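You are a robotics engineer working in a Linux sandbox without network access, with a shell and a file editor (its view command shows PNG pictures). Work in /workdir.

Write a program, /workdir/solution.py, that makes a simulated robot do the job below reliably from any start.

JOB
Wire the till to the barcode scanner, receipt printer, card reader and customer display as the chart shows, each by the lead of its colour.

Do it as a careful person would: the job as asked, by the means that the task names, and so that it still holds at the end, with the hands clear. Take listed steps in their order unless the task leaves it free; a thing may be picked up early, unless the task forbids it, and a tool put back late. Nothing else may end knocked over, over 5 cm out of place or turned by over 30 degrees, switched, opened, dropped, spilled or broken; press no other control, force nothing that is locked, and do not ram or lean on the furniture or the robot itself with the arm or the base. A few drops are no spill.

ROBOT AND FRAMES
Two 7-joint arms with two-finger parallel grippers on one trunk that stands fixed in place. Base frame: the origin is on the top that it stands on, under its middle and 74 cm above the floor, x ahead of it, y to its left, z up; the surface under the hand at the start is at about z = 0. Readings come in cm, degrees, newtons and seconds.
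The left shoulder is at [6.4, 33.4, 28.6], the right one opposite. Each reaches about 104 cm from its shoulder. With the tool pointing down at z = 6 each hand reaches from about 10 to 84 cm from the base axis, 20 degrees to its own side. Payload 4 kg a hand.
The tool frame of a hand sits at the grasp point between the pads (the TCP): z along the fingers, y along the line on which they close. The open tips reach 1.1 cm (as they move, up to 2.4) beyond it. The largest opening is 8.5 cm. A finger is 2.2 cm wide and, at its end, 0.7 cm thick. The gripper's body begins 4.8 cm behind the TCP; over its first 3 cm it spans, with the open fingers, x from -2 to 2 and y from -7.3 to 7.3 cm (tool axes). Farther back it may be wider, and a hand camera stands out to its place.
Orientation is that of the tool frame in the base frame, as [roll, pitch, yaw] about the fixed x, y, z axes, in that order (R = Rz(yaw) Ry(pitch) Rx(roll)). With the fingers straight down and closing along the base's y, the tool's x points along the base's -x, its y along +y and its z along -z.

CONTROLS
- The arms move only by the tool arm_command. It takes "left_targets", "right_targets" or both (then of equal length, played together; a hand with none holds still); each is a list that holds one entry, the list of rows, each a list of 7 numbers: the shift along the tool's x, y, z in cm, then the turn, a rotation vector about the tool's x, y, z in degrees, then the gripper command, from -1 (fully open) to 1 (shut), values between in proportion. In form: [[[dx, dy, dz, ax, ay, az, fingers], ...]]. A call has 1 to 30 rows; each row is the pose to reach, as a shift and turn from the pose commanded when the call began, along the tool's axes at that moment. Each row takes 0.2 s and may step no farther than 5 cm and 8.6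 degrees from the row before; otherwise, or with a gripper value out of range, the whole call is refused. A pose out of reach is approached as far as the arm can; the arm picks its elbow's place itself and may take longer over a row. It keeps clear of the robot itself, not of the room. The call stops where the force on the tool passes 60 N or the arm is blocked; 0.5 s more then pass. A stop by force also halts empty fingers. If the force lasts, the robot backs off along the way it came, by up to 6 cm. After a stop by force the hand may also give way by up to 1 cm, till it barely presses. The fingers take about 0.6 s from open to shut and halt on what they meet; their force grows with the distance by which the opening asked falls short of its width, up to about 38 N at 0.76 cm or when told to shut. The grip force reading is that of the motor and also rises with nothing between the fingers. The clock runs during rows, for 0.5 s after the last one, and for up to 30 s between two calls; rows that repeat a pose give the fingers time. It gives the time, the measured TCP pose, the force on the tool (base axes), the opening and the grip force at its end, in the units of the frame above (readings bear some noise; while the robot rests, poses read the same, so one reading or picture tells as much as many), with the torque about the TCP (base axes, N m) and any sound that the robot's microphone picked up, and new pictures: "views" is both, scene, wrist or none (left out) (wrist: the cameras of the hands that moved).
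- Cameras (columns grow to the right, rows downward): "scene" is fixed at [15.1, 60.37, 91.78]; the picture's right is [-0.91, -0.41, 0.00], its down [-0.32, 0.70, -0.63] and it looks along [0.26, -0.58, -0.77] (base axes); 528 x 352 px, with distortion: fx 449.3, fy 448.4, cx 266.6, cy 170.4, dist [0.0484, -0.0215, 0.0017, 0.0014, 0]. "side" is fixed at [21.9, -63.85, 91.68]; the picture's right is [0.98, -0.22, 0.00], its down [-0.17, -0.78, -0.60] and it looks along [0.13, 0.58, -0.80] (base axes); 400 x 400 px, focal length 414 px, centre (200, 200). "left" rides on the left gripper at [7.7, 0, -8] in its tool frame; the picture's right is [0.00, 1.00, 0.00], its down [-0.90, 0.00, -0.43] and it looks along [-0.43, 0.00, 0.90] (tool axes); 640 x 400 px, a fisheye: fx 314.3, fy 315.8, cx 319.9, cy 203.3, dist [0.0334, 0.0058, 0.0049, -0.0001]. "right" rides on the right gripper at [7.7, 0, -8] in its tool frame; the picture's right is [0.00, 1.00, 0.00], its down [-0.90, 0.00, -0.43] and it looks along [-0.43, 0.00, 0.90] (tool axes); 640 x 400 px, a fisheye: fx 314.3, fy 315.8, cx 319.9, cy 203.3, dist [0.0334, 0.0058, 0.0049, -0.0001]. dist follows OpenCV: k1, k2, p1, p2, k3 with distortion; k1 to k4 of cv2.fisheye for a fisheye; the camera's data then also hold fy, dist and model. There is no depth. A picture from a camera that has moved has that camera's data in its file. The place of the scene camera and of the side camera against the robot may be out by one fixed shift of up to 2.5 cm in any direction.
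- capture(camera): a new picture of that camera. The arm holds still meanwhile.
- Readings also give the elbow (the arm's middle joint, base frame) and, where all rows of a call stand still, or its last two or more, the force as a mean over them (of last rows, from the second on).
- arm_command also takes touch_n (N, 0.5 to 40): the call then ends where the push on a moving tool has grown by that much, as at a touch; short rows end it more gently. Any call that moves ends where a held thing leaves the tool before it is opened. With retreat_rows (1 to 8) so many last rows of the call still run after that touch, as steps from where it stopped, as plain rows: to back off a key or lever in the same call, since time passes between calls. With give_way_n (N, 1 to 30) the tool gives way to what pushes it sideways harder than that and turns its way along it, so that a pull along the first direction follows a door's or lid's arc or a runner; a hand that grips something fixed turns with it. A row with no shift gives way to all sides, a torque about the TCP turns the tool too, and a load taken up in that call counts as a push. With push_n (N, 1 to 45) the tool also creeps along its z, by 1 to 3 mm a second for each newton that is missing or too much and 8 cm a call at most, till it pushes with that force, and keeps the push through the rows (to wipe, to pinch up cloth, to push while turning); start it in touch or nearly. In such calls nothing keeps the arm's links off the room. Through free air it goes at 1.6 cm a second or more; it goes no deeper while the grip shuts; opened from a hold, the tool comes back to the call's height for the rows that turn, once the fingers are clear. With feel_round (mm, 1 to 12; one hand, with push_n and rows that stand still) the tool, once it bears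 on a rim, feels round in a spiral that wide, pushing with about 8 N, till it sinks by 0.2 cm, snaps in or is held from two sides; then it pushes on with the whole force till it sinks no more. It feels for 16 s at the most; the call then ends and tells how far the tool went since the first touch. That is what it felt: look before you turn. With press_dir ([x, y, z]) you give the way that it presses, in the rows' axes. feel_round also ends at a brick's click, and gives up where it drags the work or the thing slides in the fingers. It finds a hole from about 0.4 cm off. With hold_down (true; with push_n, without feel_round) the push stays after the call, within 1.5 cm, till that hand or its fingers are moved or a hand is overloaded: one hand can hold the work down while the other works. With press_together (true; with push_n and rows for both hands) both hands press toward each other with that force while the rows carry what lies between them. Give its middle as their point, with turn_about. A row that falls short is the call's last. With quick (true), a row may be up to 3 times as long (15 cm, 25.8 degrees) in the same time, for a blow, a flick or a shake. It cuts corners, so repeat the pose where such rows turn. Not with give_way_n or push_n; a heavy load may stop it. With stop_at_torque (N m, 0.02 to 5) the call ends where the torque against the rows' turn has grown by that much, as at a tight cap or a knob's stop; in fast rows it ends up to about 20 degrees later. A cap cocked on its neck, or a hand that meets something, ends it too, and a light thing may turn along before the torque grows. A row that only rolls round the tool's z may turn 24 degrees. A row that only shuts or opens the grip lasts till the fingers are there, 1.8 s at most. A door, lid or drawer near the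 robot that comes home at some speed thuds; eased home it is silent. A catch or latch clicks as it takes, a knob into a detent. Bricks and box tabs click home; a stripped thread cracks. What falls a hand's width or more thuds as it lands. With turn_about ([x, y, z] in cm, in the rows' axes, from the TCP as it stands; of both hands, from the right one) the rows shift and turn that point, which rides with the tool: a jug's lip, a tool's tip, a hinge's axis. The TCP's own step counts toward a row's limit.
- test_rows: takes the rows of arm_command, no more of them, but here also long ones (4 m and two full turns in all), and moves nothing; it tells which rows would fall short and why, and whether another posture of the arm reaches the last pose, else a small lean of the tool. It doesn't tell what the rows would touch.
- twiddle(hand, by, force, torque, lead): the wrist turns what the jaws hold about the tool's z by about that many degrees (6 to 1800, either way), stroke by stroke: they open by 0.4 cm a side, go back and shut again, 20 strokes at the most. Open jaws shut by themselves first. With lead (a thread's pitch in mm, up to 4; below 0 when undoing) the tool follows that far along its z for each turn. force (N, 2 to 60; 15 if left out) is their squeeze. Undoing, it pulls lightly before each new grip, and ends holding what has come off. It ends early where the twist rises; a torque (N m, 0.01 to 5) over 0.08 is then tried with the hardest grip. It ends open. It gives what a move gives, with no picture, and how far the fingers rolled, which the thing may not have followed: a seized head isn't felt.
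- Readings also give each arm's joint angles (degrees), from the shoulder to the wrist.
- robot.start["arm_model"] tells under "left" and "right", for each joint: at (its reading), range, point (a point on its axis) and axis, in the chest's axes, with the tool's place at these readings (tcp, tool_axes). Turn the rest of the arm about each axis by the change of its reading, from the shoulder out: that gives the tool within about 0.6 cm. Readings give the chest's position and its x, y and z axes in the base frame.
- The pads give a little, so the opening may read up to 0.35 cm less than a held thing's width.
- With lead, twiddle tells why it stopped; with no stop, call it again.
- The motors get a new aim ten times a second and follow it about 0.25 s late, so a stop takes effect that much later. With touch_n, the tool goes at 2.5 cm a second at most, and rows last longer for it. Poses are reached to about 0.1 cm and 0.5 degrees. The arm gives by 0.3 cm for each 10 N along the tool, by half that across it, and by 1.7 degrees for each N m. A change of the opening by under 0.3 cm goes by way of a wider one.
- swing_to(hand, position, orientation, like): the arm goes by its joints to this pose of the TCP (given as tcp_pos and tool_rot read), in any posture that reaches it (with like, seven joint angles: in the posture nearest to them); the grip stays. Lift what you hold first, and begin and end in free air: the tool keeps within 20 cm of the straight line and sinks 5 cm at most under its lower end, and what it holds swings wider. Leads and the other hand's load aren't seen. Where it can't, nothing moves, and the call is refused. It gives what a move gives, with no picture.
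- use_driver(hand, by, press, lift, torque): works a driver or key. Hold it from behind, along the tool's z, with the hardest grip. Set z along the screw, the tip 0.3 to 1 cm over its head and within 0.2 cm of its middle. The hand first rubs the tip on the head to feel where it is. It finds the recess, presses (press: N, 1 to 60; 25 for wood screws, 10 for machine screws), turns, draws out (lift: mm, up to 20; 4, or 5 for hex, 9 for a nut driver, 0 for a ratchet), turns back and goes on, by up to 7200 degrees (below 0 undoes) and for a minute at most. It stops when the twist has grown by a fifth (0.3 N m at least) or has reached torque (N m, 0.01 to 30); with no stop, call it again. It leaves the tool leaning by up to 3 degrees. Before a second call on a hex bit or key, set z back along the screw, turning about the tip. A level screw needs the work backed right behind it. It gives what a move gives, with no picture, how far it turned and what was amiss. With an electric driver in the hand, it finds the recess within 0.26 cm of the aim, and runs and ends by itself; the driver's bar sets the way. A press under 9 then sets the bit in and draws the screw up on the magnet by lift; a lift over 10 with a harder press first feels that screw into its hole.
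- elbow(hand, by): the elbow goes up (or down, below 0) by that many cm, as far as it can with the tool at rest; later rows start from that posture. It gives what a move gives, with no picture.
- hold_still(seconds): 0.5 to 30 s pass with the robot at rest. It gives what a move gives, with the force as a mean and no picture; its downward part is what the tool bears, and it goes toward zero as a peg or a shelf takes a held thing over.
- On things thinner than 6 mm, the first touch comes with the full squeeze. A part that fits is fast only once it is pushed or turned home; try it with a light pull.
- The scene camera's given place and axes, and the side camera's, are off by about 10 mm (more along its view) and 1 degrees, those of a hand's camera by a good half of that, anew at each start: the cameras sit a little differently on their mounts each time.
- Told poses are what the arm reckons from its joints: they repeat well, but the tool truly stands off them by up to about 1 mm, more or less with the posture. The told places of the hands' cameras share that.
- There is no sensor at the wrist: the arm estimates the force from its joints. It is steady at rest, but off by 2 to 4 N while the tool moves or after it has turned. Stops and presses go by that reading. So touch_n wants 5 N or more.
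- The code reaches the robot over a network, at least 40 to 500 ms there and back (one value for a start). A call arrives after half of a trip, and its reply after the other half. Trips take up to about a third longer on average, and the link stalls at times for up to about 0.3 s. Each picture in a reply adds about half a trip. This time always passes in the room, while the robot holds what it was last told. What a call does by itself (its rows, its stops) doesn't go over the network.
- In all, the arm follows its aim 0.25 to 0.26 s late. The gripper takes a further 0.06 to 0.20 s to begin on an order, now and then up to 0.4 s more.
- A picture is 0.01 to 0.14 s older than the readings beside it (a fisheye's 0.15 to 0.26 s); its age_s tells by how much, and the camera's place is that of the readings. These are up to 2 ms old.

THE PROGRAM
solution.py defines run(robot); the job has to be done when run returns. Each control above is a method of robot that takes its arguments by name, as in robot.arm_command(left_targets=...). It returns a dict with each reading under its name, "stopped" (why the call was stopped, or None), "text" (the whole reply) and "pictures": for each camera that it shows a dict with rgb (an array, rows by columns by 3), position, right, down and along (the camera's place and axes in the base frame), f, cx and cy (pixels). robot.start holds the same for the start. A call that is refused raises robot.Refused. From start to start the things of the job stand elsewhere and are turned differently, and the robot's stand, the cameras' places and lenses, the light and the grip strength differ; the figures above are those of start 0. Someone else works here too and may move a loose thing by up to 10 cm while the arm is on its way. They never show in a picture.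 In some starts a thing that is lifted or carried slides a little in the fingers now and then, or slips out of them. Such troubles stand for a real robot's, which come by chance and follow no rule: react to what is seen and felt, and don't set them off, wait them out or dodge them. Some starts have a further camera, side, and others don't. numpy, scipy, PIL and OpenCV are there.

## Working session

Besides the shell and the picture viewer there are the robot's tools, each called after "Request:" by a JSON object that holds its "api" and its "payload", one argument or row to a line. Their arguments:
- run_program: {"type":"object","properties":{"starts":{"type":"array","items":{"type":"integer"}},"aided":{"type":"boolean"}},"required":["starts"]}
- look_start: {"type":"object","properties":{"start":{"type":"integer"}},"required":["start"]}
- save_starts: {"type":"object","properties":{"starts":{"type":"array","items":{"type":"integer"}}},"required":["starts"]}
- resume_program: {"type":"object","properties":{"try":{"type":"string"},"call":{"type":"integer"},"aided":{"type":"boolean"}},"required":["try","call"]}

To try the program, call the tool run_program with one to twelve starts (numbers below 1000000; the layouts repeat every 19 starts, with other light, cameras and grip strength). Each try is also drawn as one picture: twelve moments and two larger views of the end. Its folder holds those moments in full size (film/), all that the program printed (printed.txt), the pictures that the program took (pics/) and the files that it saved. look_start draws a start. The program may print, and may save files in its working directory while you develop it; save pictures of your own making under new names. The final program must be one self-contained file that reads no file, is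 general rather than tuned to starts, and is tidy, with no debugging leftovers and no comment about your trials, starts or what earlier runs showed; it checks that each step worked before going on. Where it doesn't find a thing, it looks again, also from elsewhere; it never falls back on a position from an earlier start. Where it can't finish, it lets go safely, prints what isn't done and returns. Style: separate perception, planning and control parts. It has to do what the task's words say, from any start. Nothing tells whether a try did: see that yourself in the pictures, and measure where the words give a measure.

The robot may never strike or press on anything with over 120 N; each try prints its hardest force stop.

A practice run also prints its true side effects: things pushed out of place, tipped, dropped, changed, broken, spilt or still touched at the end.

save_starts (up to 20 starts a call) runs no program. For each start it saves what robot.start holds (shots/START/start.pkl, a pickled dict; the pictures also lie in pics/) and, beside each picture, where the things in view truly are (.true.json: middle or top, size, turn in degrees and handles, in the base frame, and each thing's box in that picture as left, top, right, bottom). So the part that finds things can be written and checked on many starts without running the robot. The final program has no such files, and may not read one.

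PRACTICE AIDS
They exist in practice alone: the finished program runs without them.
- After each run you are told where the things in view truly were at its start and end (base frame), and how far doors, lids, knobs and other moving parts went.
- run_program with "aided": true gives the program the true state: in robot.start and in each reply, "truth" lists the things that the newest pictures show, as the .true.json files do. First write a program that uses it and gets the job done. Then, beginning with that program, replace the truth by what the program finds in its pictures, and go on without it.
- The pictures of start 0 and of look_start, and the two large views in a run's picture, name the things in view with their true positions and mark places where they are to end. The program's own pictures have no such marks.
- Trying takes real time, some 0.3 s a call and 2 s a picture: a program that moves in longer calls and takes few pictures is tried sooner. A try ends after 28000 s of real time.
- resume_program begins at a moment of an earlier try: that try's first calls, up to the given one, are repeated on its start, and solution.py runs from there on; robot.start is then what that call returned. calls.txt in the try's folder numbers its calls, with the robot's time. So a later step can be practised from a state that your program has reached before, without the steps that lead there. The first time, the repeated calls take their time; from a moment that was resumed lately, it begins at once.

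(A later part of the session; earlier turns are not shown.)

```bash
cd /workdir; cat src/c_sockets.py src/e_bench.py
```

```text
# ======================================================================================
# Perception: sockets and their labels
# ======================================================================================

TINTS = {"red": (0.98, -0.2), "yellow": (0.16, -0.99), "blue": (-0.43, 0.9), "green": (-0.78, -0.62)}


@dataclass(eq=False)
class Socket:
    """A socket: the middle of its hole, and the heading along which a plug goes in."""
    p: np.ndarray
    heading: float
    shape: Shape
    error: float = np.inf       # how unsure the place is
    tint: np.ndarray = None     # the chroma of the band under the socket against the body's
    views: list = field(default_factory=list, repr=False)

    @property
    def stripe(self):
        """The colour under a device's socket; the till's have none."""
        strength, colour = max((self.tint @ TINTS[c], c) for c in COLOURS if SHAPES[c] == self.shape)
        return colour if strength > 0.22 else None

    def face(self, u, v):
        """Points of the front, u to the right of the hole and v above it."""
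        return self.p - np.asarray(u)[..., None] * leftward(self.heading) + np.asarray(v)[..., None] * UP


def face_hits(view, rays, p, heading):
    """Where rays meet the upright plane through p: to the right of p and above it."""
    normal = ahead(heading)
    hits = view.pose.p - p + rays * ((p - view.pose.p) @ normal / np.maximum(rays @ normal, 1e-3))[:, None]
    return -hits @ leftward(heading), hits[:, 2]


def face_pattern(shape, u, v, soft):
    """How much of each point is plate, hole and stripe, with the edges softened as in a picture."""
    def box(width, height, middle=0.0):
        return ((ndtr((u + width / 2) / soft[0]) - ndtr((u - width / 2) / soft[0]))
                * (ndtr((v - middle + height / 2) / soft[1]) - ndtr((v - middle - height / 2) / soft[1])))

    if shape.round:
        r = np.hypot(u, v) + 1e-6
        hole = ndtr((shape.hole[0] / 2 - r) / (np.hypot(soft[0] * u, soft[1] * v) / r + 1e-6))
    else:
        hole = box(*shape.hole)
    return box(*PLATE), hole, box(*STRIPE)


class FacePatch:
    """The pixels of one view round a socket, to be explained by the socket's pattern."""

    def __init__(self, view, socket, us, vs, usable):
        uv = view.project(socket.face(*grid(np.linspace(*us, 5), np.linspace(*vs, 5)).T))
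        size = np.array(view.rgb.shape[1::-1])
        low, high = np.clip(uv.min(0), 0, size).astype(int), np.clip(uv.max(0) + 1, 0, size).astype(int)
        pixels = grid(np.arange(low[0], high[0]), np.arange(low[1], high[1]))
        rays = view.rays(pixels)
        u, v = face_hits(view, rays, socket.p, socket.heading)
        inside = (u > us[0]) & (u < us[1]) & (v > vs[0]) & (v < vs[1])
        keep = inside & (usable[pixels[:, 1], pixels[:, 0]] > 0.99)
        self.view, self.rays, self.u, self.v = view, rays[keep], u[keep], v[keep]
        self.rgb = view.rgb[pixels[keep, 1], pixels[keep, 0]].astype(float)
        self.share = keep.sum() / max(inside.sum(), 1)
        per_cm = view.project(socket.face([0.1, 0.0], [0.0, 0.1])) - view.project(socket.p)
        self.soft = 0.1 / np.linalg.norm(per_cm, axis=1)
        self.weight = np.ones(len(self.rays))

    def explain(self, p, heading, shape):
        """The best colours of body, plate, hole and stripe, and what they leave unexplained."""
        plate, hole, stripe = face_pattern(shape, *face_hits(self.view, self.rays, p, heading), self.soft)
        body, plate = 1.0 - plate - stripe, plate - hole
        basis = np.column_stack([body, plate, hole, stripe, body * self.u, body * self.v,
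                                 plate * self.u, plate * self.v, plate * self.u ** 2 / 3])
        weighted = basis * self.weight[:, None]
        colours = np.linalg.solve(weighted.T @ basis + 1e-3 * np.eye(basis.shape[1]), weighted.T @ self.rgb)
        return colours[:4], self.rgb - basis @ colours

    def misfit(self, p, heading, shape):
        return self.explain(p, heading, shape)[1].mean(axis=1) * np.sqrt(self.weight)

    def reweigh(self, p, heading, shape):
        size = np.linalg.norm(self.explain(p, heading, shape)[1], axis=1)
        self.weight = 1.0 / (1.0 + (size / (3.5 * np.median(size) + 1.0)) ** 2)

    def contrast(self, p, heading, shape):
        """How much darker than the plate the hole is: as a ratio, and against the unexplained rest."""
        colours, rest = self.explain(p, heading, shape)
        plate, hole = colours[1].mean(), colours[2].mean()
        near = (np.abs(self.u) < 1.9) & (np.abs(self.v) < 1.4)
        noise = np.sqrt(np.average(rest.mean(axis=1) ** 2, weights=self.weight * near + 1e-9))
        return hole / max(plate, 1.0), (plate - hole) / max(noise, 1.0)


def fit_face(patches, socket, spread, rounds=2):
    """The socket moved to fit the patches; spread says how far it may be off (x, y, z, heading)."""
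    def placed(step):
        return socket.p + step[:3], socket.heading + step[3], socket.shape

    def misfit(step):
        return np.concatenate([patch.misfit(*placed(step)) / 12.0 for patch in patches] + [step / spread])

    step = np.zeros(4)
    for _ in range(rounds):
        for patch in patches:
            patch.reweigh(*placed(step))
        step = least_squares(misfit, step, x_scale=[0.1, 0.1, 0.1, 3.0], method="lm", max_nfev=40,
                             ftol=1e-3, xtol=1e-3).x
    return replace(socket, p=placed(step)[0], heading=float(placed(step)[1]))


def measure_socket(view, guess):
    """The socket near a guess, with its type and stripe; None if the view shows none there."""
    socket = guess
    for attempt in range(2):
        patch = FacePatch(view, socket, (-2.1, 2.1), (-2.4, 1.42), view.free)
        if patch.share < 0.7 or len(patch.rays) < 120:
            return None
        shape = min((FLAT, BLOCK, BARREL), key=lambda s: np.abs(patch.misfit(socket.p, socket.heading, s)).sum())
        socket = replace(socket, p=np.r_[socket.p[:2], SOCKET_HEIGHT], shape=shape)
        socket = fit_face([patch], socket, np.array([2.0, 2.0, 0.03, 30.0]))
        ratio, clarity = patch.contrast(socket.p, socket.heading, shape)
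        if ratio > 0.72 or clarity < (4.5, 6.5)[attempt] or np.linalg.norm(socket.p - guess.p) > 1.2:
            return None
    body, plate, _, stripe = np.maximum(patch.explain(socket.p, socket.heading, shape)[0], 0.0)
    logs = np.log((stripe + 8.0) / (body + 8.0))
    error = 0.3 * np.hypot(*patch.soft) / patch.share ** 2 * (1.0 + 10.0 / clarity)
    socket = replace(socket, error=error, tint=logs[[0, 2]] - logs[1], views=[view])
    return socket if socket.stripe or body.mean() < 0.75 * plate.mean() else None


def socket_guesses(view, count=24):
    """Dark spots on grey that look most like a socket when taken to be at the sockets' height."""
    pitch = 0.12
    plane = view.plane(SOCKET_HEIGHT, 45.0, pitch)
    uv = view.project(plane)
    light = remap(view.light, uv)
    spot = blur(light, 0.6 / pitch) - blur(light, 0.2 / pitch)
    peaks = (spot == ndimage.maximum_filter(spot, 11)) & (spot > 0.05) & (remap(view.free, uv) > 0.99)
    spots = plane[peaks]
    grey = np.linalg.norm(view.sample(blur(view.chroma, 3.0), spots) + view.camera.desk, axis=1) < 0.3
    spots = spots[grey & (np.linalg.norm(spots - view.pose.p, axis=1) < 55.0)]
    if not len(spots):
        return []
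    u, v = grid(np.arange(-2.0, 2.01, 0.25), np.arange(-2.25, 1.41, 0.2)).T
    bearing = np.degrees(np.arctan2(*(spots - view.pose.p)[:, 1::-1].T))
    best = [(-1.0, None)] * len(spots)
    for skew in np.arange(-63.0, 64.0, 9.0):
        headings = np.radians(bearing + skew)
        right = np.column_stack([np.sin(headings), -np.cos(headings), np.zeros(len(spots))])
        rgb = view.sample(view.rgb, spots[:, None] + u[:, None] * right[:, None] + v[:, None] * UP)
        for shape in (FLAT, BLOCK, BARREL):
            plate, hole, stripe = face_pattern(shape, u, v, (0.13, 0.2))
            basis = np.column_stack([1.0 - plate - stripe, plate - hole, hole, stripe, u, v])
            colours = np.linalg.pinv(basis) @ rgb
            rest = (rgb - basis @ colours).mean(axis=2).std(axis=1)
            score = (colours[:, 1] - colours[:, 2]).mean(axis=1) / (rest + 2.0)
            best = [(s, Socket(p, b + skew, shape)) if s > old[0] else old
                    for s, p, b, old in zip(score, spots, bearing, best)]
    return [guess for score, guess in sorted(best, key=lambda b: -b[0])[:count] if score > 2.5]


def find_sockets(view):
    found = []
    for guess in socket_guesses(view):
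        if all(np.linalg.norm(guess.p - s.p) > 3.5 for s in found):
            socket = measure_socket(view, guess)
            if socket is not None and socket.error < 0.3:
                found.append(socket)
    return found


def measure_between_fingers(view, socket, held):
    """The socket's place from what shows of it above a held plug; None if its hole isn't there."""
    usable = view.free * (view.any_colour < 0.5)
    for part in plug_parts(held.shape):
        outline = cv2.convexHull(np.round(view.project(held.pose.carry(part * 1.04))).astype(np.int32))
        cv2.fillConvexPoly(usable, outline, 0.0)
    usable = cv2.erode(usable, np.ones((3, 3)))
    patch = FacePatch(view, socket, (-1.3, 1.3), (-0.9, 1.15), usable)
    if len(patch.rays) < 150:
        return None
    starts = (replace(socket, p=socket.p + x * ahead(socket.heading) + y * leftward(socket.heading))
              for x, y in grid(*[np.arange(-0.45, 0.46, 0.15)] * 2))
    start = min(starts, key=lambda s: np.sum(patch.misfit(s.p, s.heading, s.shape) ** 2))
    fitted = fit_face([patch], start, np.array([0.5, 0.5, 0.001, 0.01]))
    ratio, clarity = patch.contrast(fitted.p, fitted.heading, fitted.shape)
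    return fitted if ratio < 0.75 and clarity > 4.0 else None


def label_of(socket):
    """The strokes of the word over a socket as an upright little picture, from the best view of it."""
    u, v = np.meshgrid(np.arange(-2.8, 2.81, 0.06), np.arange(2.8, 1.34, -0.06))
    points = socket.face(u, v)

    def worth(view):
        per_cm = view.project(socket.face([0.1, 0.0], [2.0, 2.1])) - view.project(socket.face(0.0, 2.0))
        return abs(np.linalg.det(per_cm)) * view.sees(points).mean() ** 4

    view = max(socket.views, key=worth)
    word, seen = view.sample(view.light, points), view.sees(points)
    word = np.where(seen, word - np.median(word[seen] if seen.any() else word), 0.0)
    light_on_dark = blur(word * np.sign(np.sum(word[6:-6] ** 3)), 1.5)
    return light_on_dark - ndimage.gaussian_filter1d(light_on_dark, 6.0, axis=1)


def likeness(a, b):
    """How alike two words' pictures are, from -1 to 1, allowing for a small shift."""
    return float(cv2.matchTemplate(a[:, 9:-9], b[3:-3, 14:-14], cv2.TM_CCOEFF_NORMED).max())

# ======================================================================================
# Perception: what is known of the desk
# ======================================================================================

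def seated_pose(socket, short=0.0):
    """The pose of a plug that is home in the socket, or short of it by so much."""
    return level_pose(socket.p - (socket.shape.length / 2 + short) * ahead(socket.heading), socket.heading)


def combined(old, new):
    """Two measurements of one socket as one."""
    best, other = sorted((old, new), key=lambda s: s.error)
    share = best.error ** 2 / (best.error ** 2 + other.error ** 2)
    return replace(best, p=best.p + share * (other.p - best.p), views=old.views + new.views,
                   heading=best.heading + share * float(wrap(other.heading - best.heading)),
                   tint=np.average([old.tint, new.tint], axis=0, weights=[len(old.views), len(new.views)]))


class Bench:
    """The sockets and plugs seen so far, and which socket each end of each lead belongs in."""

    def __init__(self):
        self.sockets = []       # all that were seen, before they are told apart
        self.ports = {}         # (colour, TILL or DEVICE) -> Socket
        self.filled = set()     # the ports that hold their plug
        self.plugs = []         # the loose plugs
        self.missed = []        # the plugs that a close look didn't confirm
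        self.tried = []         # where the fingers have shifted or missed a plug

    def note_sockets(self, view):
        for socket in find_sockets(view):
            twins = [s for s in self.sockets if np.linalg.norm(s.p - socket.p) < 2.5]
            self.sockets = [s for s in self.sockets if s not in twins] + [reduce(combined, twins, socket)]

    def stands_alone(self, socket):
        return all(other is socket or np.linalg.norm(other.p - socket.p) > 7.5 for other in self.sockets)

    def till_sockets(self):
        """The sockets that stand close together on one front, with that front's heading."""
        close = [s for s in self.sockets if not self.stands_alone(s)]

        def row_of(socket):
            places = seated_pose(socket).local([s.p for s in close]) - (socket.shape.length / 2, 0.0, 0.0)
            return [s for s, (x, y, _) in zip(close, places) if abs(x) < 0.8 + 0.06 * abs(y) and abs(y) < 21.0]

        row = max(map(row_of, close), key=len, default=[])
        if len(row) < len(COLOURS):
            return row
        row = sorted(row, key=lambda s: s.error)[:len(COLOURS)]
        points = np.array([s.p for s in row])
        normal = np.linalg.svd(points[:, :2] - points[:, :2].mean(axis=0))[2][1]
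        normal *= np.sign(normal @ ahead(row[0].heading)[:2])
        return [replace(s, heading=float(np.degrees(np.arctan2(normal[1], normal[0])))) for s in row]

    def device_socket(self, colour):
        matching = (s for s in self.sockets if s.stripe == colour)
        return min(matching, key=lambda s: (not self.stands_alone(s), s.error), default=None)

    def row(self):
        """The till's sockets and then the devices' own, once all eight are found; before that, none."""
        till, devices = self.till_sockets(), [self.device_socket(colour) for colour in COLOURS]
        if None in devices or Counter(s.shape for s in till) != Counter(SHAPES.values()):
            return []
        return till + devices if min(np.linalg.norm(t.p - d.p) for t, d in product(till, devices)) > 2.5 else []

    def lookalikes(self):
        """The sockets that only their labels tell apart, from right to left."""
        row = self.row()
        return sorted((s for s in row if sum(other.shape == s.shape for other in row) > 2), key=lambda s: s.p[1])

    def work_out_wiring(self, margin):
        """Pairs each device with the till's socket that bears the same word. False if not by that margin."""
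        row = self.row()
        till, devices, words = row[:len(COLOURS)], row[len(COLOURS):], {s: label_of(s) for s in row}
        ranking = sorted(((sum(likeness(words[t], words[d]) for t, d in zip(order, devices)), order)
                          for order in permutations(till)
                          if all(t.shape == d.shape for t, d in zip(order, devices))), key=lambda r: -r[0])
        print("wiring", [round(r[0], 2) for r in ranking])
        if not row or ranking[0][0] - ranking[1][0] < margin:
            return False
        for colour, socket, device in zip(COLOURS, ranking[0][1], devices):
            self.ports[colour, TILL], self.ports[colour, DEVICE] = socket, device
        self.plugs = [plug for plug in self.plugs if self.before_row(plug.pose.p)]
        return True

    def open_ports(self, colour=None):
        return [port for port in self.ports if port not in self.filled and colour in (None, port[0])]

    def refresh(self, port, view):
        """Measures a port's socket anew. False if it isn't where it was; a moved device is then followed."""
        socket = self.ports[port]
        seen = measure_socket(view, socket)
        if seen is not None and port[1] == TILL:
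            self.ports[port] = replace(combined(socket, seen), heading=socket.heading)
        elif seen is not None:
            self.ports[port] = combined(socket, seen) if np.linalg.norm(seen.p - socket.p) < 0.4 else seen
        elif port[1] == DEVICE:
            self.ports[port] = next((s for s in find_sockets(view) if s.stripe == port[0]), socket)
        return seen is not None

    def blocks(self, with_plugs):
        """Boxes on the desk that cover the appliances and the seated plugs: (frame, half sizes)."""
        for (colour, end), socket in self.ports.items():
            width, setback, height = TILL_OUTLINE if end == TILL else DEVICE_OUTLINES[colour]
            frame = level_pose(socket.p * (1, 1, 0) + DEPTH * ahead(socket.heading), socket.heading)
            yield frame, (DEPTH, width / 2, FRONT_HEIGHT)
            yield frame, (DEPTH - setback, width / 2, height)
            if with_plugs and (colour, end) in self.filled:
                shape = socket.shape
                yield frame, (DEPTH + shape.length + BOOT[0] + 0.5, shape.width / 2, SOCKET_HEIGHT + shape.height / 2)

    def clearance(self, points, with_plugs=True):
        """The least distance of the points from the appliances and the seated plugs; negative inside."""
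        least = np.inf
        for frame, half in self.blocks(with_plugs):
            beyond = np.abs(frame.local(points)) - half
            least = min(least, np.min(np.linalg.norm(np.maximum(beyond, 0.0), axis=-1)
                                      + np.minimum(beyond.max(axis=-1), 0.0)))
        return least

    def before_row(self, point):
        """Whether a point lies on the robot's side of the appliances' backs, and in none of them."""
        if not self.ports:
            return True
        till = self.ports[COLOURS[0], TILL]
        return (point - till.p) @ ahead(till.heading) < 10.0 and self.clearance(point[None], False) > 0.0

    def note_plugs(self, view, lenient=False):
        """Takes in the loose plugs that the view shows, and forgets those that it should have shown.

        A doubtful outline counts only where a plug was before, or when lenient.
        """
        for colour in COLOURS:
            known = [plug for plug in self.plugs if plug.colour == colour]
            seats = [seated_pose(self.ports[port]) for port in self.filled if port[0] == colour]
            fits, kept = find_plugs(view, colour), []
            sure = [plug for plug in fits if plug.score > SURE]
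            hidden = [plug for plug in known if not shows(view, plug)]
            doubtful = [plug for plug in fits if SURE >= plug.score > DOUBTFUL
                        and (lenient or any(overlapping(plug, old) for old in known))]
            for plug in sure + hidden + doubtful:
                if (self.before_row(plug.pose.p) and not any(overlapping(plug, other) for other in kept)
                        and (plug in hidden or not any(in_line(view, plug.pose.p, seat) for seat in seats))):
                    kept.append(plug)
            limit = 2 - len(seats) if self.ports else None
            self.plugs = [plug for plug in self.plugs if plug.colour != colour] + kept[:limit]

    def suppose_plug(self, views, colour):
        """Notes a plug that can't be made out: at the spot where its cable most plainly comes to an end."""
        spots = [(spot, view) for view in views for spot in cable_spots(view, colour) if self.before_row(spot.p)]
        points = np.array([spot.p for spot, _ in spots])
        seats = [self.ports[port].p for port in self.filled if port[0] == colour]

        def doubt(spot):
            x, y, _ = spot.local(points).T
            along = (np.abs(y) < np.abs(x)) & (np.abs(x) < 6.0)
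            return (np.sum(along & (x > 0.5)) / (1.0 + np.sum(along & (x < 0.0))) + 1.0 / (1.0 + np.sum(along & (x < 0.0)))
                    + 9.0 * any(np.linalg.norm(spot.p - p) < 9.0 for p in seats) + 0.3 * self.misses(colour, spot.p))

        if spots:
            spot, view = min(spots, key=lambda s: doubt(s[0]))
            self.plugs.append(Plug(colour, spot.nudged([1.5, 0, SHAPES[colour].height / 2, 0, 0, 0]), view=view))

    def misses(self, colour, point):
        """How often a plug of this colour was expected near this place and then not made out."""
        return sum(plug.colour == colour and np.linalg.norm(plug.pose.p - point) < 4.0 for plug in self.missed)

    def buried(self, plug):
        """Whether a plug that a close look didn't confirm is likely to lie there under other leads."""
        return (all(other.colour != plug.colour for other in self.plugs)
                and (plug.score == 0.0 or self.misses(plug.colour, plug.pose.p) > 1))

    def forget(self, plug):
        self.plugs = [other for other in self.plugs if not (other.colour == plug.colour and overlapping(other, plug))]

    def tries(self, point):
        """How often the fingers have worked at this place without getting a plug ready."""
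        return sum(np.linalg.norm((point - tried)[:2]) < 0.8 for tried in self.tried)


def shows(view, plug):
    """Whether the view has the plug's place in plain sight."""
    corners = plug.pose.carry(np.concatenate(plug_parts(plug.shape)))
    return view.distance(plug.pose.p) < 36.0 and view.sees(corners).all()


def in_line(view, point, seat):
    """Whether a point lies on the camera's line of sight to a plug at the seat."""
    rays = seat.carry(grid(np.arange(-2.4, 1.5, 0.6), [0.0], [0.0])) - view.pose.p
    return np.min(np.linalg.norm(np.cross(point - view.pose.p, rays), axis=1) / np.linalg.norm(rays, axis=1)) < 0.9


def seating_gap(view, socket, colour):
    """How far the plug stands out of its socket; None if the view shows no plug there."""
    seat = seated_pose(socket)
    plug = fit_plug([view], Plug(colour, seat), (0.8, 0.5, 0.03, 0.0, 1.0, 3.0))
    return -seat.local(plug.pose.p)[0] if plug.score > DOUBTFUL else None
```

```bash
cd /workdir; cat src/d_plugs.py src/f_kinematics.py
```

```text
# ======================================================================================
# Perception: plugs
# ======================================================================================

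@dataclass(eq=False)
class Plug:
    """A plug: the pose of its body's middle, x toward the tip and z through a broad side."""
    colour: str
    pose: Pose
    score: float = 0.0          # how well its outline fits the pictures, up to 1
    view: View = None           # the first of those pictures
    twin: Pose = None           # the lead's other plug, if it lies so close that their outlines merge

    @property
    def shape(self):
        return SHAPES[self.colour]


def prism(xs, widths, heights, is_round):
    """The corners of a box or a cone between two stations of the x axis."""
    angles = np.linspace(0.0, 2 * np.pi, 12, endpoint=False)
    section = np.column_stack([np.cos(angles), np.sin(angles)]) * 1.02 if is_round else grid([-1, 1], [-1, 1])
    return np.concatenate([np.column_stack([np.full(len(section), x), section * (w / 2, h / 2)])
                           for x, w, h in zip(xs, widths, heights)])


@cache
def plug_parts(shape):
    """The corners of the body, the boot and the metal tip."""
    half, boot = shape.length / 2, (2 * BOOT[1], 2 * CABLE_RADIUS)
    body = prism((-half, half), [shape.width] * 2, [shape.height] * 2, shape.round)
    if not shape.round:
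        body = np.concatenate([body - 0.09 * np.sign(body) * (1 - axis) for axis in np.eye(3)])
    return (body,
            prism((-half, -half - BOOT[0] - 0.5), boot, boot, True),
            prism((half, half + shape.tip), *[[size - 0.12] * 2 for size in shape.hole], shape.round))


def outside(points, corners):
    """How far 2-D points lie outside the convex hull of the corners; negative inside."""
    hull = corners[cv2.convexHull(corners.astype(np.float32), returnPoints=False)[:, 0]]
    normals = (np.roll(hull, -1, axis=0) - hull)[:, ::-1] * (1, -1)
    normals /= np.linalg.norm(normals, axis=1)[:, None] + 1e-12
    return (points @ normals.T - np.sum(hull * normals, axis=1)).max(axis=1)


def thin_parts(view, colour, radius):
    """1 where a colour's patch is too narrow to hold a disc of that radius in pixels."""
    core = view.depth_inside[colour] > radius
    from_core = cv2.distanceTransform((~core).astype(np.uint8), cv2.DIST_L2, 5)
    return np.clip((from_core - radius - 1.5) / 1.5, 0.0, 1.0)


class PlugPatch:
    """The pixels of one view round a plug, to be explained by the plug's outline."""

    def __init__(self, view, plug, margin=0.7):
        self.view, self.shape = view, plug.shape
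        self.distance = view.distance(plug.pose.p)
        axis = (plug.pose.p - view.pose.p) / self.distance
        across = np.cross(axis, view.pose.R[:, 1])
        across /= np.linalg.norm(across)
        self.axes = np.column_stack([across, np.cross(axis, across), axis])
        self.pixel = self.distance / view.camera.lens.f[0]
        stride = max(1, round(0.06 / self.pixel))
        span = np.arange(-4.5, 4.5, stride * self.pixel) / self.pixel
        pixels = np.round(view.project(plug.pose.p)) + np.round(grid(span, span))
        points = self.flatten(view.rays(pixels))
        half = self.shape.length / 2
        zone = prism((-half - BOOT[0] + margin - 0.1, half + self.shape.tip - margin),
                     [self.shape.width] * 2, [self.shape.height] * 2, self.shape.round)
        near = outside(points, self.flatten(plug.pose.carry(zone) - view.pose.p)) < margin
        pixels, points = pixels[near], points[near]
        others = np.max([remap(view.colour[c], pixels) for c in COLOURS if c != plug.colour], axis=0)
        keep = (remap(view.free, pixels) > 0.99) & (others < 0.4)
        self.share = keep.mean()
        if plug.twin is not None:
            for part in plug_parts(self.shape):
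                keep &= outside(points, self.flatten(plug.twin.carry(part) - view.pose.p)) > 0.2
        self.pixels, self.points = pixels[keep], points[keep]
        self.seen = np.minimum(remap(view.colour[plug.colour], pixels), 1.0)[keep]
        self.cable = remap(thin_parts(view, plug.colour, 0.45 / self.pixel), pixels)[keep]

    def flatten(self, rays):
        d = rays @ self.axes
        return d[:, :2] / d[:, 2:] * self.distance

    def cover(self, pose, grow=0.0):
        """How much of each pixel the body, the boot and the tip fill."""
        body, boot, tip = (outside(self.points, self.flatten(pose.carry(part) - self.view.pose.p)) / self.pixel
                           for part in plug_parts(self.shape))
        body, boot, tip = ndtr((grow - body) / 1.2), ndtr((grow - boot) / 1.2), ndtr((-grow - tip) / 1.2)
        if pose.local(self.view.pose.p)[0] > self.shape.length / 2:
            return body * (1.0 - tip), boot * (1.0 - body), tip
        return body, boot * (1.0 - body), tip * (1.0 - body)

    def misfit(self, pose, grow):
        body, boot, _ = self.cover(pose, grow)
        excess = body + boot - self.seen
        return np.where(excess < 0.0, excess * (1.0 - 0.85 * self.cable), excess)

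    def score(self, pose, grow):
        """The worst of: the body is filled, the boot is filled, the rest is empty, the tip is grey."""
        body, boot, tip = self.cover(pose, grow)
        rest, filled = np.clip(1.0 - body - boot, 0.0, 1.0), np.minimum(self.seen / 0.6, 1.0)
        grey = np.linalg.norm(remap(self.view.chroma, self.pixels), axis=1) > 0.12

        def mean(values, weights):
            return (np.sum(values * weights ** 3) + 1.5) / (np.sum(weights ** 3) + 2.0)

        counts = 1.0 - 0.4 * self.cable
        return float(min(mean(filled, body), 0.15 + mean(filled, boot), mean(1.0 - filled, rest * counts),
                         0.4 + mean(grey * (1.0 - filled), tip * counts)))


def fit_plug(views, plug, spread, rounds=2):
    """The plug moved to fit the views; spread is how far it may be off along and about its own axes."""
    spread = np.asarray(spread, float)
    loose, start = spread > 0, plug.pose

    def placed(x):
        step = np.zeros(6)
        step[loose] = x[1:] * spread[loose]
        return start.nudged(step)

    x = np.zeros(1 + loose.sum())
    for _ in range(rounds):
        patches = [p for p in (PlugPatch(v, replace(plug, pose=placed(x))) for v in views) if p.share > 0.3]
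        if not patches:
            return replace(plug, score=0.0)
        weights = [1.0 / (1.0 + (ndimage.uniform_filter1d(np.abs(p.misfit(placed(x), x[0])), 5) / 0.7) ** 4)
                   for p in patches]

        def misfit(x):
            return np.concatenate([p.misfit(placed(x), x[0]) * w for p, w in zip(patches, weights)]
                                  + [1.0 * x[1:], 2.0 * x[:1]])

        x = least_squares(misfit, x, method="lm", max_nfev=25 * len(x), ftol=1e-4, xtol=1e-4).x
    score = np.average([p.score(placed(x), x[0]) for p in patches], weights=[p.share ** 4 for p in patches])
    return replace(plug, pose=placed(x), score=float(score), view=views[0])


ON_DESK = (1.0, 1.0, 0.0, 0.0, 0.0, 20.0)
SURE, DOUBTFUL = 0.62, 0.4      # scores of a plug's outline
OUTLINE_BIAS = (0.1, 1.0)       # the sinking and pitching by which blur misleads about a held plug


def overlapping(a, b):
    """Whether two plugs' bodies can't both be where they are thought to be."""
    x, y, _ = np.abs(a.pose.local(b.pose.carry(grid([-0.9, 0.0, 0.9], [0.0], [0.0])))).T
    return bool(np.any((x < a.shape.length / 2) & (y < 0.72 * a.shape.width)))


def plug_guesses(view, colour):
    """Level poses on the desk for the patches of this colour that are too thick to be cable."""
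    shape = SHAPES[colour]
    depth = blur(view.depth_inside[colour], 1.5)
    rows, columns = np.nonzero((depth == cv2.dilate(depth, np.ones((9, 9)))) & (depth > 1.8))
    rays = view.rays(np.column_stack([columns, rows]))
    reach = (shape.height / 2 - view.pose.p[2]) / np.minimum(rays[:, 2], -1e-3)
    radius = depth[rows, columns] * reach / view.camera.lens.f[0]
    side = shape.width / 2 + 0.55
    probes = np.array([(x, y * shape.width, 1.0) for x in (-0.9, 0.0, 0.9) for y in (-0.3, 0.0, 0.3)]
                      + [(x, 0.0, 1.5) for x in (-1.8, -2.2, -2.6)] + [(2.1, 0.0, -3.0)]
                      + [(x, y, -0.7) for x in (-1.0, 0.0, 1.0) for y in (-side, side)]
                      + [(-2.3, y, -1.5) for y in (-0.7, 0.7)])
    x, y, heading = grid(*[np.arange(-1.5, 1.6, 0.25)] * 2, np.radians(np.arange(0.0, 360.0, 8.0))).T[..., None]
    offsets = np.stack(np.broadcast_arrays(x + probes[:, 0] * np.cos(heading) - probes[:, 1] * np.sin(heading),
                                           y + probes[:, 0] * np.sin(heading) + probes[:, 1] * np.cos(heading),
                                           0.0), -1)
    soft, guesses = blur(np.minimum(view.colour[colour], 1.0) * view.free, 1.0), []
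    for i in np.argsort(-radius):
        spot = view.pose.p + reach[i] * rays[i]
        if 0.36 < radius[i] < 1.8 and reach[i] < 60.0 and all(np.linalg.norm(spot - g.pose.p) > 1.2 for g in guesses):
            merit = view.sample(soft, spot + offsets) @ probes[:, 2]
            least = max(6.5, merit.max() - 3.0)
            for _ in range(4):
                best = np.argmax(merit)
                if merit[best] > least:
                    pose = level_pose(spot + (x[best, 0], y[best, 0], 0.0), np.degrees(heading[best, 0]))
                    guesses.append(Plug(colour, pose))
                    alike = (np.hypot(x - x[best], y - y[best]) < 1.05) & (np.cos(heading - heading[best]) > 0.0)
                    merit[alike[:, 0]] = 0.0
    return guesses


def find_plugs(view, colour):
    """Plugs of one colour that may lie on the desk, the likeliest first."""
    guesses = plug_guesses(view, colour)
    fits = [fit_plug([view], guess, ON_DESK) for guess in guesses]
    for a, b in combinations(guesses, 2):
        if np.linalg.norm(a.pose.p - b.pose.p) < 3.4 and not overlapping(a, b):
            a = fit_plug([view], replace(a, twin=b.pose), ON_DESK)
            b = fit_plug([view], replace(b, twin=a.pose), ON_DESK)
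            if min(a.score, b.score) > SURE + 0.1 and not overlapping(a, b):
                fits += [replace(a, twin=b.pose), b]
    return sorted(fits, key=lambda plug: -plug.score)


def crossings(view, plug):
    """The stations along a plug at which a lead of another colour lies on it."""
    shape = plug.shape
    xs = np.arange(-shape.length / 2, shape.length / 2 + shape.tip, 0.1)
    top = plug.pose.carry(grid(xs, np.array([-0.3, 0.0, 0.3]) * shape.width, [shape.height / 2]))
    others = np.max([view.sample(view.colour[c], top) for c in COLOURS if c != plug.colour], axis=0)
    return xs[others.reshape(len(xs), -1).max(axis=1) > 0.6]


def slip_of(view, held):
    """How far a held plug's tip has sunk and how far the plug has pitched; None if it isn't seen.

    Three steps in the plug's width tell: the front of its body, the rear, and the end of its boot.
    """
    shape, pose = held.shape, view.tool @ held.pose
    half, top = shape.length / 2, shape.height / 2 - 0.04
    front, rear = ((half + 0.02, 0.0, top), (-half - 0.16, 0.0, -0.3)) if shape.round else (
        (half - 0.12, 0.0, top), (-half - 0.09, 0.0, -top))
    marks = np.array([front, rear, (-half - BOOT[0] - 0.16, 0.0, 0.0)])
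    level = np.percentile(view.sample(view.colour[held.colour], pose.carry(np.linspace(marks[0], marks[2], 20))), 70)
    if level < 0.3:
        return None
    image = np.clip(1.25 * view.colour[held.colour] / level - 0.15, 0.0, 1.0)
    scale = view.camera.lens.f[0] / view.distance(pose.p)
    strips = (0.2 if shape.round else 0.45, shape.width / 2 - 0.05, 0.55)
    offsets = [0.0]
    for uv, strip, sign, reach in zip(view.project(pose.carry(marks)), strips, (1, -1, -1), (16.0, 7.0, 6.0)):
        profile = cv2.blur(image, (2 * round(strip * scale) + 1, 1))
        offset, _ = find_edges(sign * blur(profile, 0.8), uv[None] + (0.0, offsets[-1]), np.array([[0.0, 1.0]]), reach)
        offsets.append(offsets[-1] + offset[0])

    def misses(slip):
        moved = pose.nudged([slip[0], 0.0, -slip[1], 0.0, -slip[2], 0.0])
        rows = view.project(moved.carry(marks))[:, 1] - view.project(pose.carry(marks))[:, 1]
        return np.r_[(rows - offsets[1:]) / (0.6, 1.2, 0.8), slip / (0.08, 0.3, 12.0)]

    _, sunk, pitch = least_squares(misses, np.zeros(3)).x
    return sunk - (half + shape.tip) * np.sin(np.radians(pitch)) + OUTLINE_BIAS[0], pitch + OUTLINE_BIAS[1]


def roll_of(views, plug):
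    """How far a plug lies rolled about its own axis, from -90 to 90."""
    def rolled(angle):
        height = np.abs(ahead(angle)[:2]) @ (plug.shape.height, plug.shape.width) / 2
        return replace(plug, pose=at_height(plug.pose, height).nudged([0, 0, 0, angle, 0, 0]))

    fits = [fit_plug(views, rolled(angle), (1.0, 1.0, 0.1, 20.0, 3.0, 20.0)) for angle in (0.0, -40.0, 40.0, 90.0)]
    best = max(fits, key=lambda fit: fit.score + 0.01 * (fit is fits[0]))
    return float(np.degrees(np.arctan(best.pose.R[2, 1] / best.pose.R[2, 2])))


# ======================================================================================
# Perception: cables
# ======================================================================================

def cable_spots(view, colour):
    """Level frames about a centimetre apart on what shows of a cable, each twice, facing both ways."""
    plane = view.plane(0.3, 26.0, 0.1)
    flat = view.sample(np.minimum(view.colour[colour], 1.0) * view.free, plane)
    xx, xy, yy = (ndimage.gaussian_filter(flat, 2.0, order=order) for order in ((2, 0), (1, 1), (0, 2)))
    thick = cv2.dilate(blur(flat, 5.0), np.ones((11, 11))) > 0.75
    ridge = np.minimum(np.hypot(xx - yy, 2 * xy), -xx - yy) * ~thick
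    spots = []
    while ridge.max() > 0.04:
        i, j = np.unravel_index(ridge.argmax(), ridge.shape)
        heading = np.degrees(np.arctan2(2 * xy[i, j], xx[i, j] - yy[i, j])) / 2
        spots += [level_pose(plane[i, j] * (1, 1, 0), heading + turned) for turned in (0.0, 180.0)]
        cv2.circle(ridge, (int(j), int(i)), 8, 0.0, -1)
    return spots


def cable_before(view, socket):
    """The colour of a lead whose cable runs close before the socket; None if there is none."""
    front = socket.face(0.0, 0.0) - 1.2 * ahead(socket.heading)
    front = view.pose.p + (front - view.pose.p) * view.pose.p[2] / (view.pose.p[2] - front[2])
    near = [colour for colour in COLOURS for spot in cable_spots(view, colour) if np.linalg.norm(spot.p - front) < 2.2]
    return max(set(near), key=near.count) if len(near) > 4 else None


def trace_cable(view, plug, length=20.0, step=0.5):
    """Level frames along the cable from the plug's boot on, x pointing back toward the plug."""
    point = plug.pose.carry((-plug.shape.length / 2 - BOOT[0], 0.0, 0.0)) * (1, 1, 0)
    heading, frames = plug.pose.heading, []
    evidence = np.maximum(np.minimum(view.colour[plug.colour], 1.0), 0.4 * np.minimum(view.any_colour, 1.0))
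    bends, reaches = np.arange(-30.0, 31.0, 3.0), np.arange(0.3, 1.6, 0.2)
    for _ in range(int(length / step)):
        ways = np.array([ahead(heading + bend) for bend in bends])
        merit = view.sample(evidence, point + 0.3 * UP - reaches[:, None, None] * ways).mean(axis=0)
        best = np.argmax(ndimage.gaussian_filter1d(merit, 1.5) - 0.1 * (bends / 30.0) ** 2)
        if merit[best] < 0.35:
            break
        heading, point = heading + bends[best], point - step * ways[best]
        frames.append(level_pose(point, heading))
    return frames

# ======================================================================================
# Planning: postures of the arms
# ======================================================================================

SIDE = {"left": 1.0, "right": -1.0}
SHOULDER = np.array([6.0, 33.0, 28.6])
UPPER_ARM, FOREARM, WRIST_TO_TCP = 42.08, 31.43, 30.95
JOINT_LOW = np.array([-175.0, -126.0, -175.0, 2.0, -175.0, -117.0, -175.0])
JOINT_HIGH = np.array([175.0, 126.0, 175.0, 145.0, 175.0, 117.0, 175.0])
SWIVELS = np.arange(-50.0, 71.0, 5.0)       # of the elbow about the line from shoulder to wrist; + is outward
PARK = (24.0, 58.0, 30.0)                   # for the left hand, as are the places to change posture at
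HUBS = (((34.0, 18.0, 34.0), 30.0), ((44.0, 38.0, 38.0), 0.0), ((30.0, 56.0, 36.0), 60.0), ((44.0, 20.0, 42.0), -30.0))


def on_side(hand, point):
    return np.asarray(point, float) * (1.0, SIDE[hand], 1.0)


def other_hand(hand):
    return HANDS[1 - HANDS.index(hand)]


def mirrored(joints, bend):
    """The same posture with a bending joint folded the other way and its neighbours turned round."""
    joints = joints.copy()
    joints[:, bend] *= -1.0
    joints[:, [bend - 1, bend + 1]] += 180.0
    return wrap(joints)


def postures(hand, pose):
    """All joint angles that reach the pose, and for each a cost that grows near the joints' limits."""
    side, shoulder = SIDE[hand], on_side(hand, SHOULDER)
    wrist = pose.p - WRIST_TO_TCP * pose.R[:, 2]
    span = np.linalg.norm(wrist - shoulder)
    if (not UPPER_ARM - FOREARM < span < UPPER_ARM + FOREARM
            or np.linalg.norm((pose.p - on_side(other_hand(hand), PARK))[:2]) < 20.0):
        return np.zeros((1, 7)), np.full(1, np.inf)
    axis = (wrist - shoulder) / span
    up = UP - axis[2] * axis
    up /= np.linalg.norm(up)
    along = (UPPER_ARM ** 2 - FOREARM ** 2 + span ** 2) / (2 * span)
    swivel = np.radians(SWIVELS)[:, None]
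    elbow = shoulder + along * axis + np.sqrt(UPPER_ARM ** 2 - along ** 2) * (
        np.cos(swivel) * up + side * np.sin(swivel) * np.cross(up, axis))
    frame, angles = Rotation.identity(len(SWIVELS)), []
    for link in (elbow - shoulder, wrist - elbow, pose.R[:, 2]):
        x, y, z = frame.apply(link, inverse=True).T
        angles += [np.arctan2(y, x), np.arctan2(np.hypot(x, y), z)]
        frame = frame * Rotation.from_euler("ZY", np.column_stack(angles[-2:]))
    x, y, _ = frame.apply(-pose.R[:, 0], inverse=True).T
    joints = np.degrees(np.column_stack(angles + [np.arctan2(y, x)])) * (-side, 1, side, 1, side, 1, side)
    for bend in (1, 5):
        joints = np.concatenate([joints, mirrored(joints, bend)])
    margin = np.minimum(joints - JOINT_LOW, JOINT_HIGH - joints) * (1, 1, 1, 2.5, 1, 1, 1)
    cost = np.sum(np.maximum(25.0 - margin, 0.0) ** 2, axis=1) / 100.0 + np.tile((SWIVELS - 10.0) ** 2 / 2500.0, 4)
    from_post = np.linalg.norm(np.linspace(elbow, wrist, 5)[..., :2], axis=-1).min(axis=0)
    allowed = (margin.min(axis=1) > 7.0) & np.tile((elbow[:, 2] > 32.0) & (from_post > 12.0), 4)
    return joints, np.where(allowed, cost, np.inf)


def plan_postures(hand, poses, start=None, near=None, end=None, spin=False):
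    """The cheapest unbroken chain of postures through the poses, and its cost (inf if there is none).

    It joins on to the joint angles start and end, or else begins as close to near as is cheap.
    With spin, the hand may turn the long way round, as only an empty one can.
    """
    stages = [postures(hand, pose) for pose in poses]
    if start is not None:
        stages.insert(0, (np.array([start]), np.zeros(1)))
    if end is not None:
        stages[-1] = (np.array([end]), np.zeros(1))
    total, choices = stages[0][1], []
    if near is not None:
        total = total + 0.01 * np.abs(stages[0][0] - near).sum(axis=1)
    for (before, _), (after, cost) in zip(stages, stages[1:]):
        change = np.abs(after[:, None] - before[None]) * (1, 1, 1, 1, 1, 1, 0.15 if spin else 1)
        totals = total + np.where(change.max(axis=2) < 60.0, np.sum(change ** 2, axis=2) / 2500.0, np.inf)
        choices.append(totals.argmin(axis=1))
        total = totals.min(axis=1) + cost
    picks = [total.argmin()]
    for choice in reversed(choices):
        picks.insert(0, choice[picks[0]])
    return [joints[pick] for (joints, _), pick in zip(stages, picks)][-len(poses):], float(total.min())


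def line(start, goal, pace=12.0):
    """Poses along the straight way, from the first after the start up to the goal."""
    way = start.step_to(goal)
    count = int(np.ceil(max(1.0, np.linalg.norm(way[:3]) / pace, np.linalg.norm(way[3:]) / (2.5 * pace))))
    return [start.nudged(way * k / count) for k in range(1, count + 1)]


def through(*poses, pace=12.0):
    """The straight ways from each pose to the next as one list, the first pose included."""
    return [poses[0]] + [pose for a, b in zip(poses, poses[1:]) for pose in line(a, b, pace)]


@dataclass
class Assignment:
    """A hand for a route, and the posture to begin it in."""
    hand: str
    route: list
    joints: np.ndarray
    cost: float


def assign(route, now):
    """The hand that best follows the route, given both arms' joint angles now; None if neither can."""
    plans = {hand: plan_postures(hand, route, near=now[hand]) for hand in now}
    hand = min(plans, key=lambda h: plans[h][1])
    chain, cost = plans[hand]
    return Assignment(hand, route, chain[0], cost) if np.isfinite(cost) else None
```

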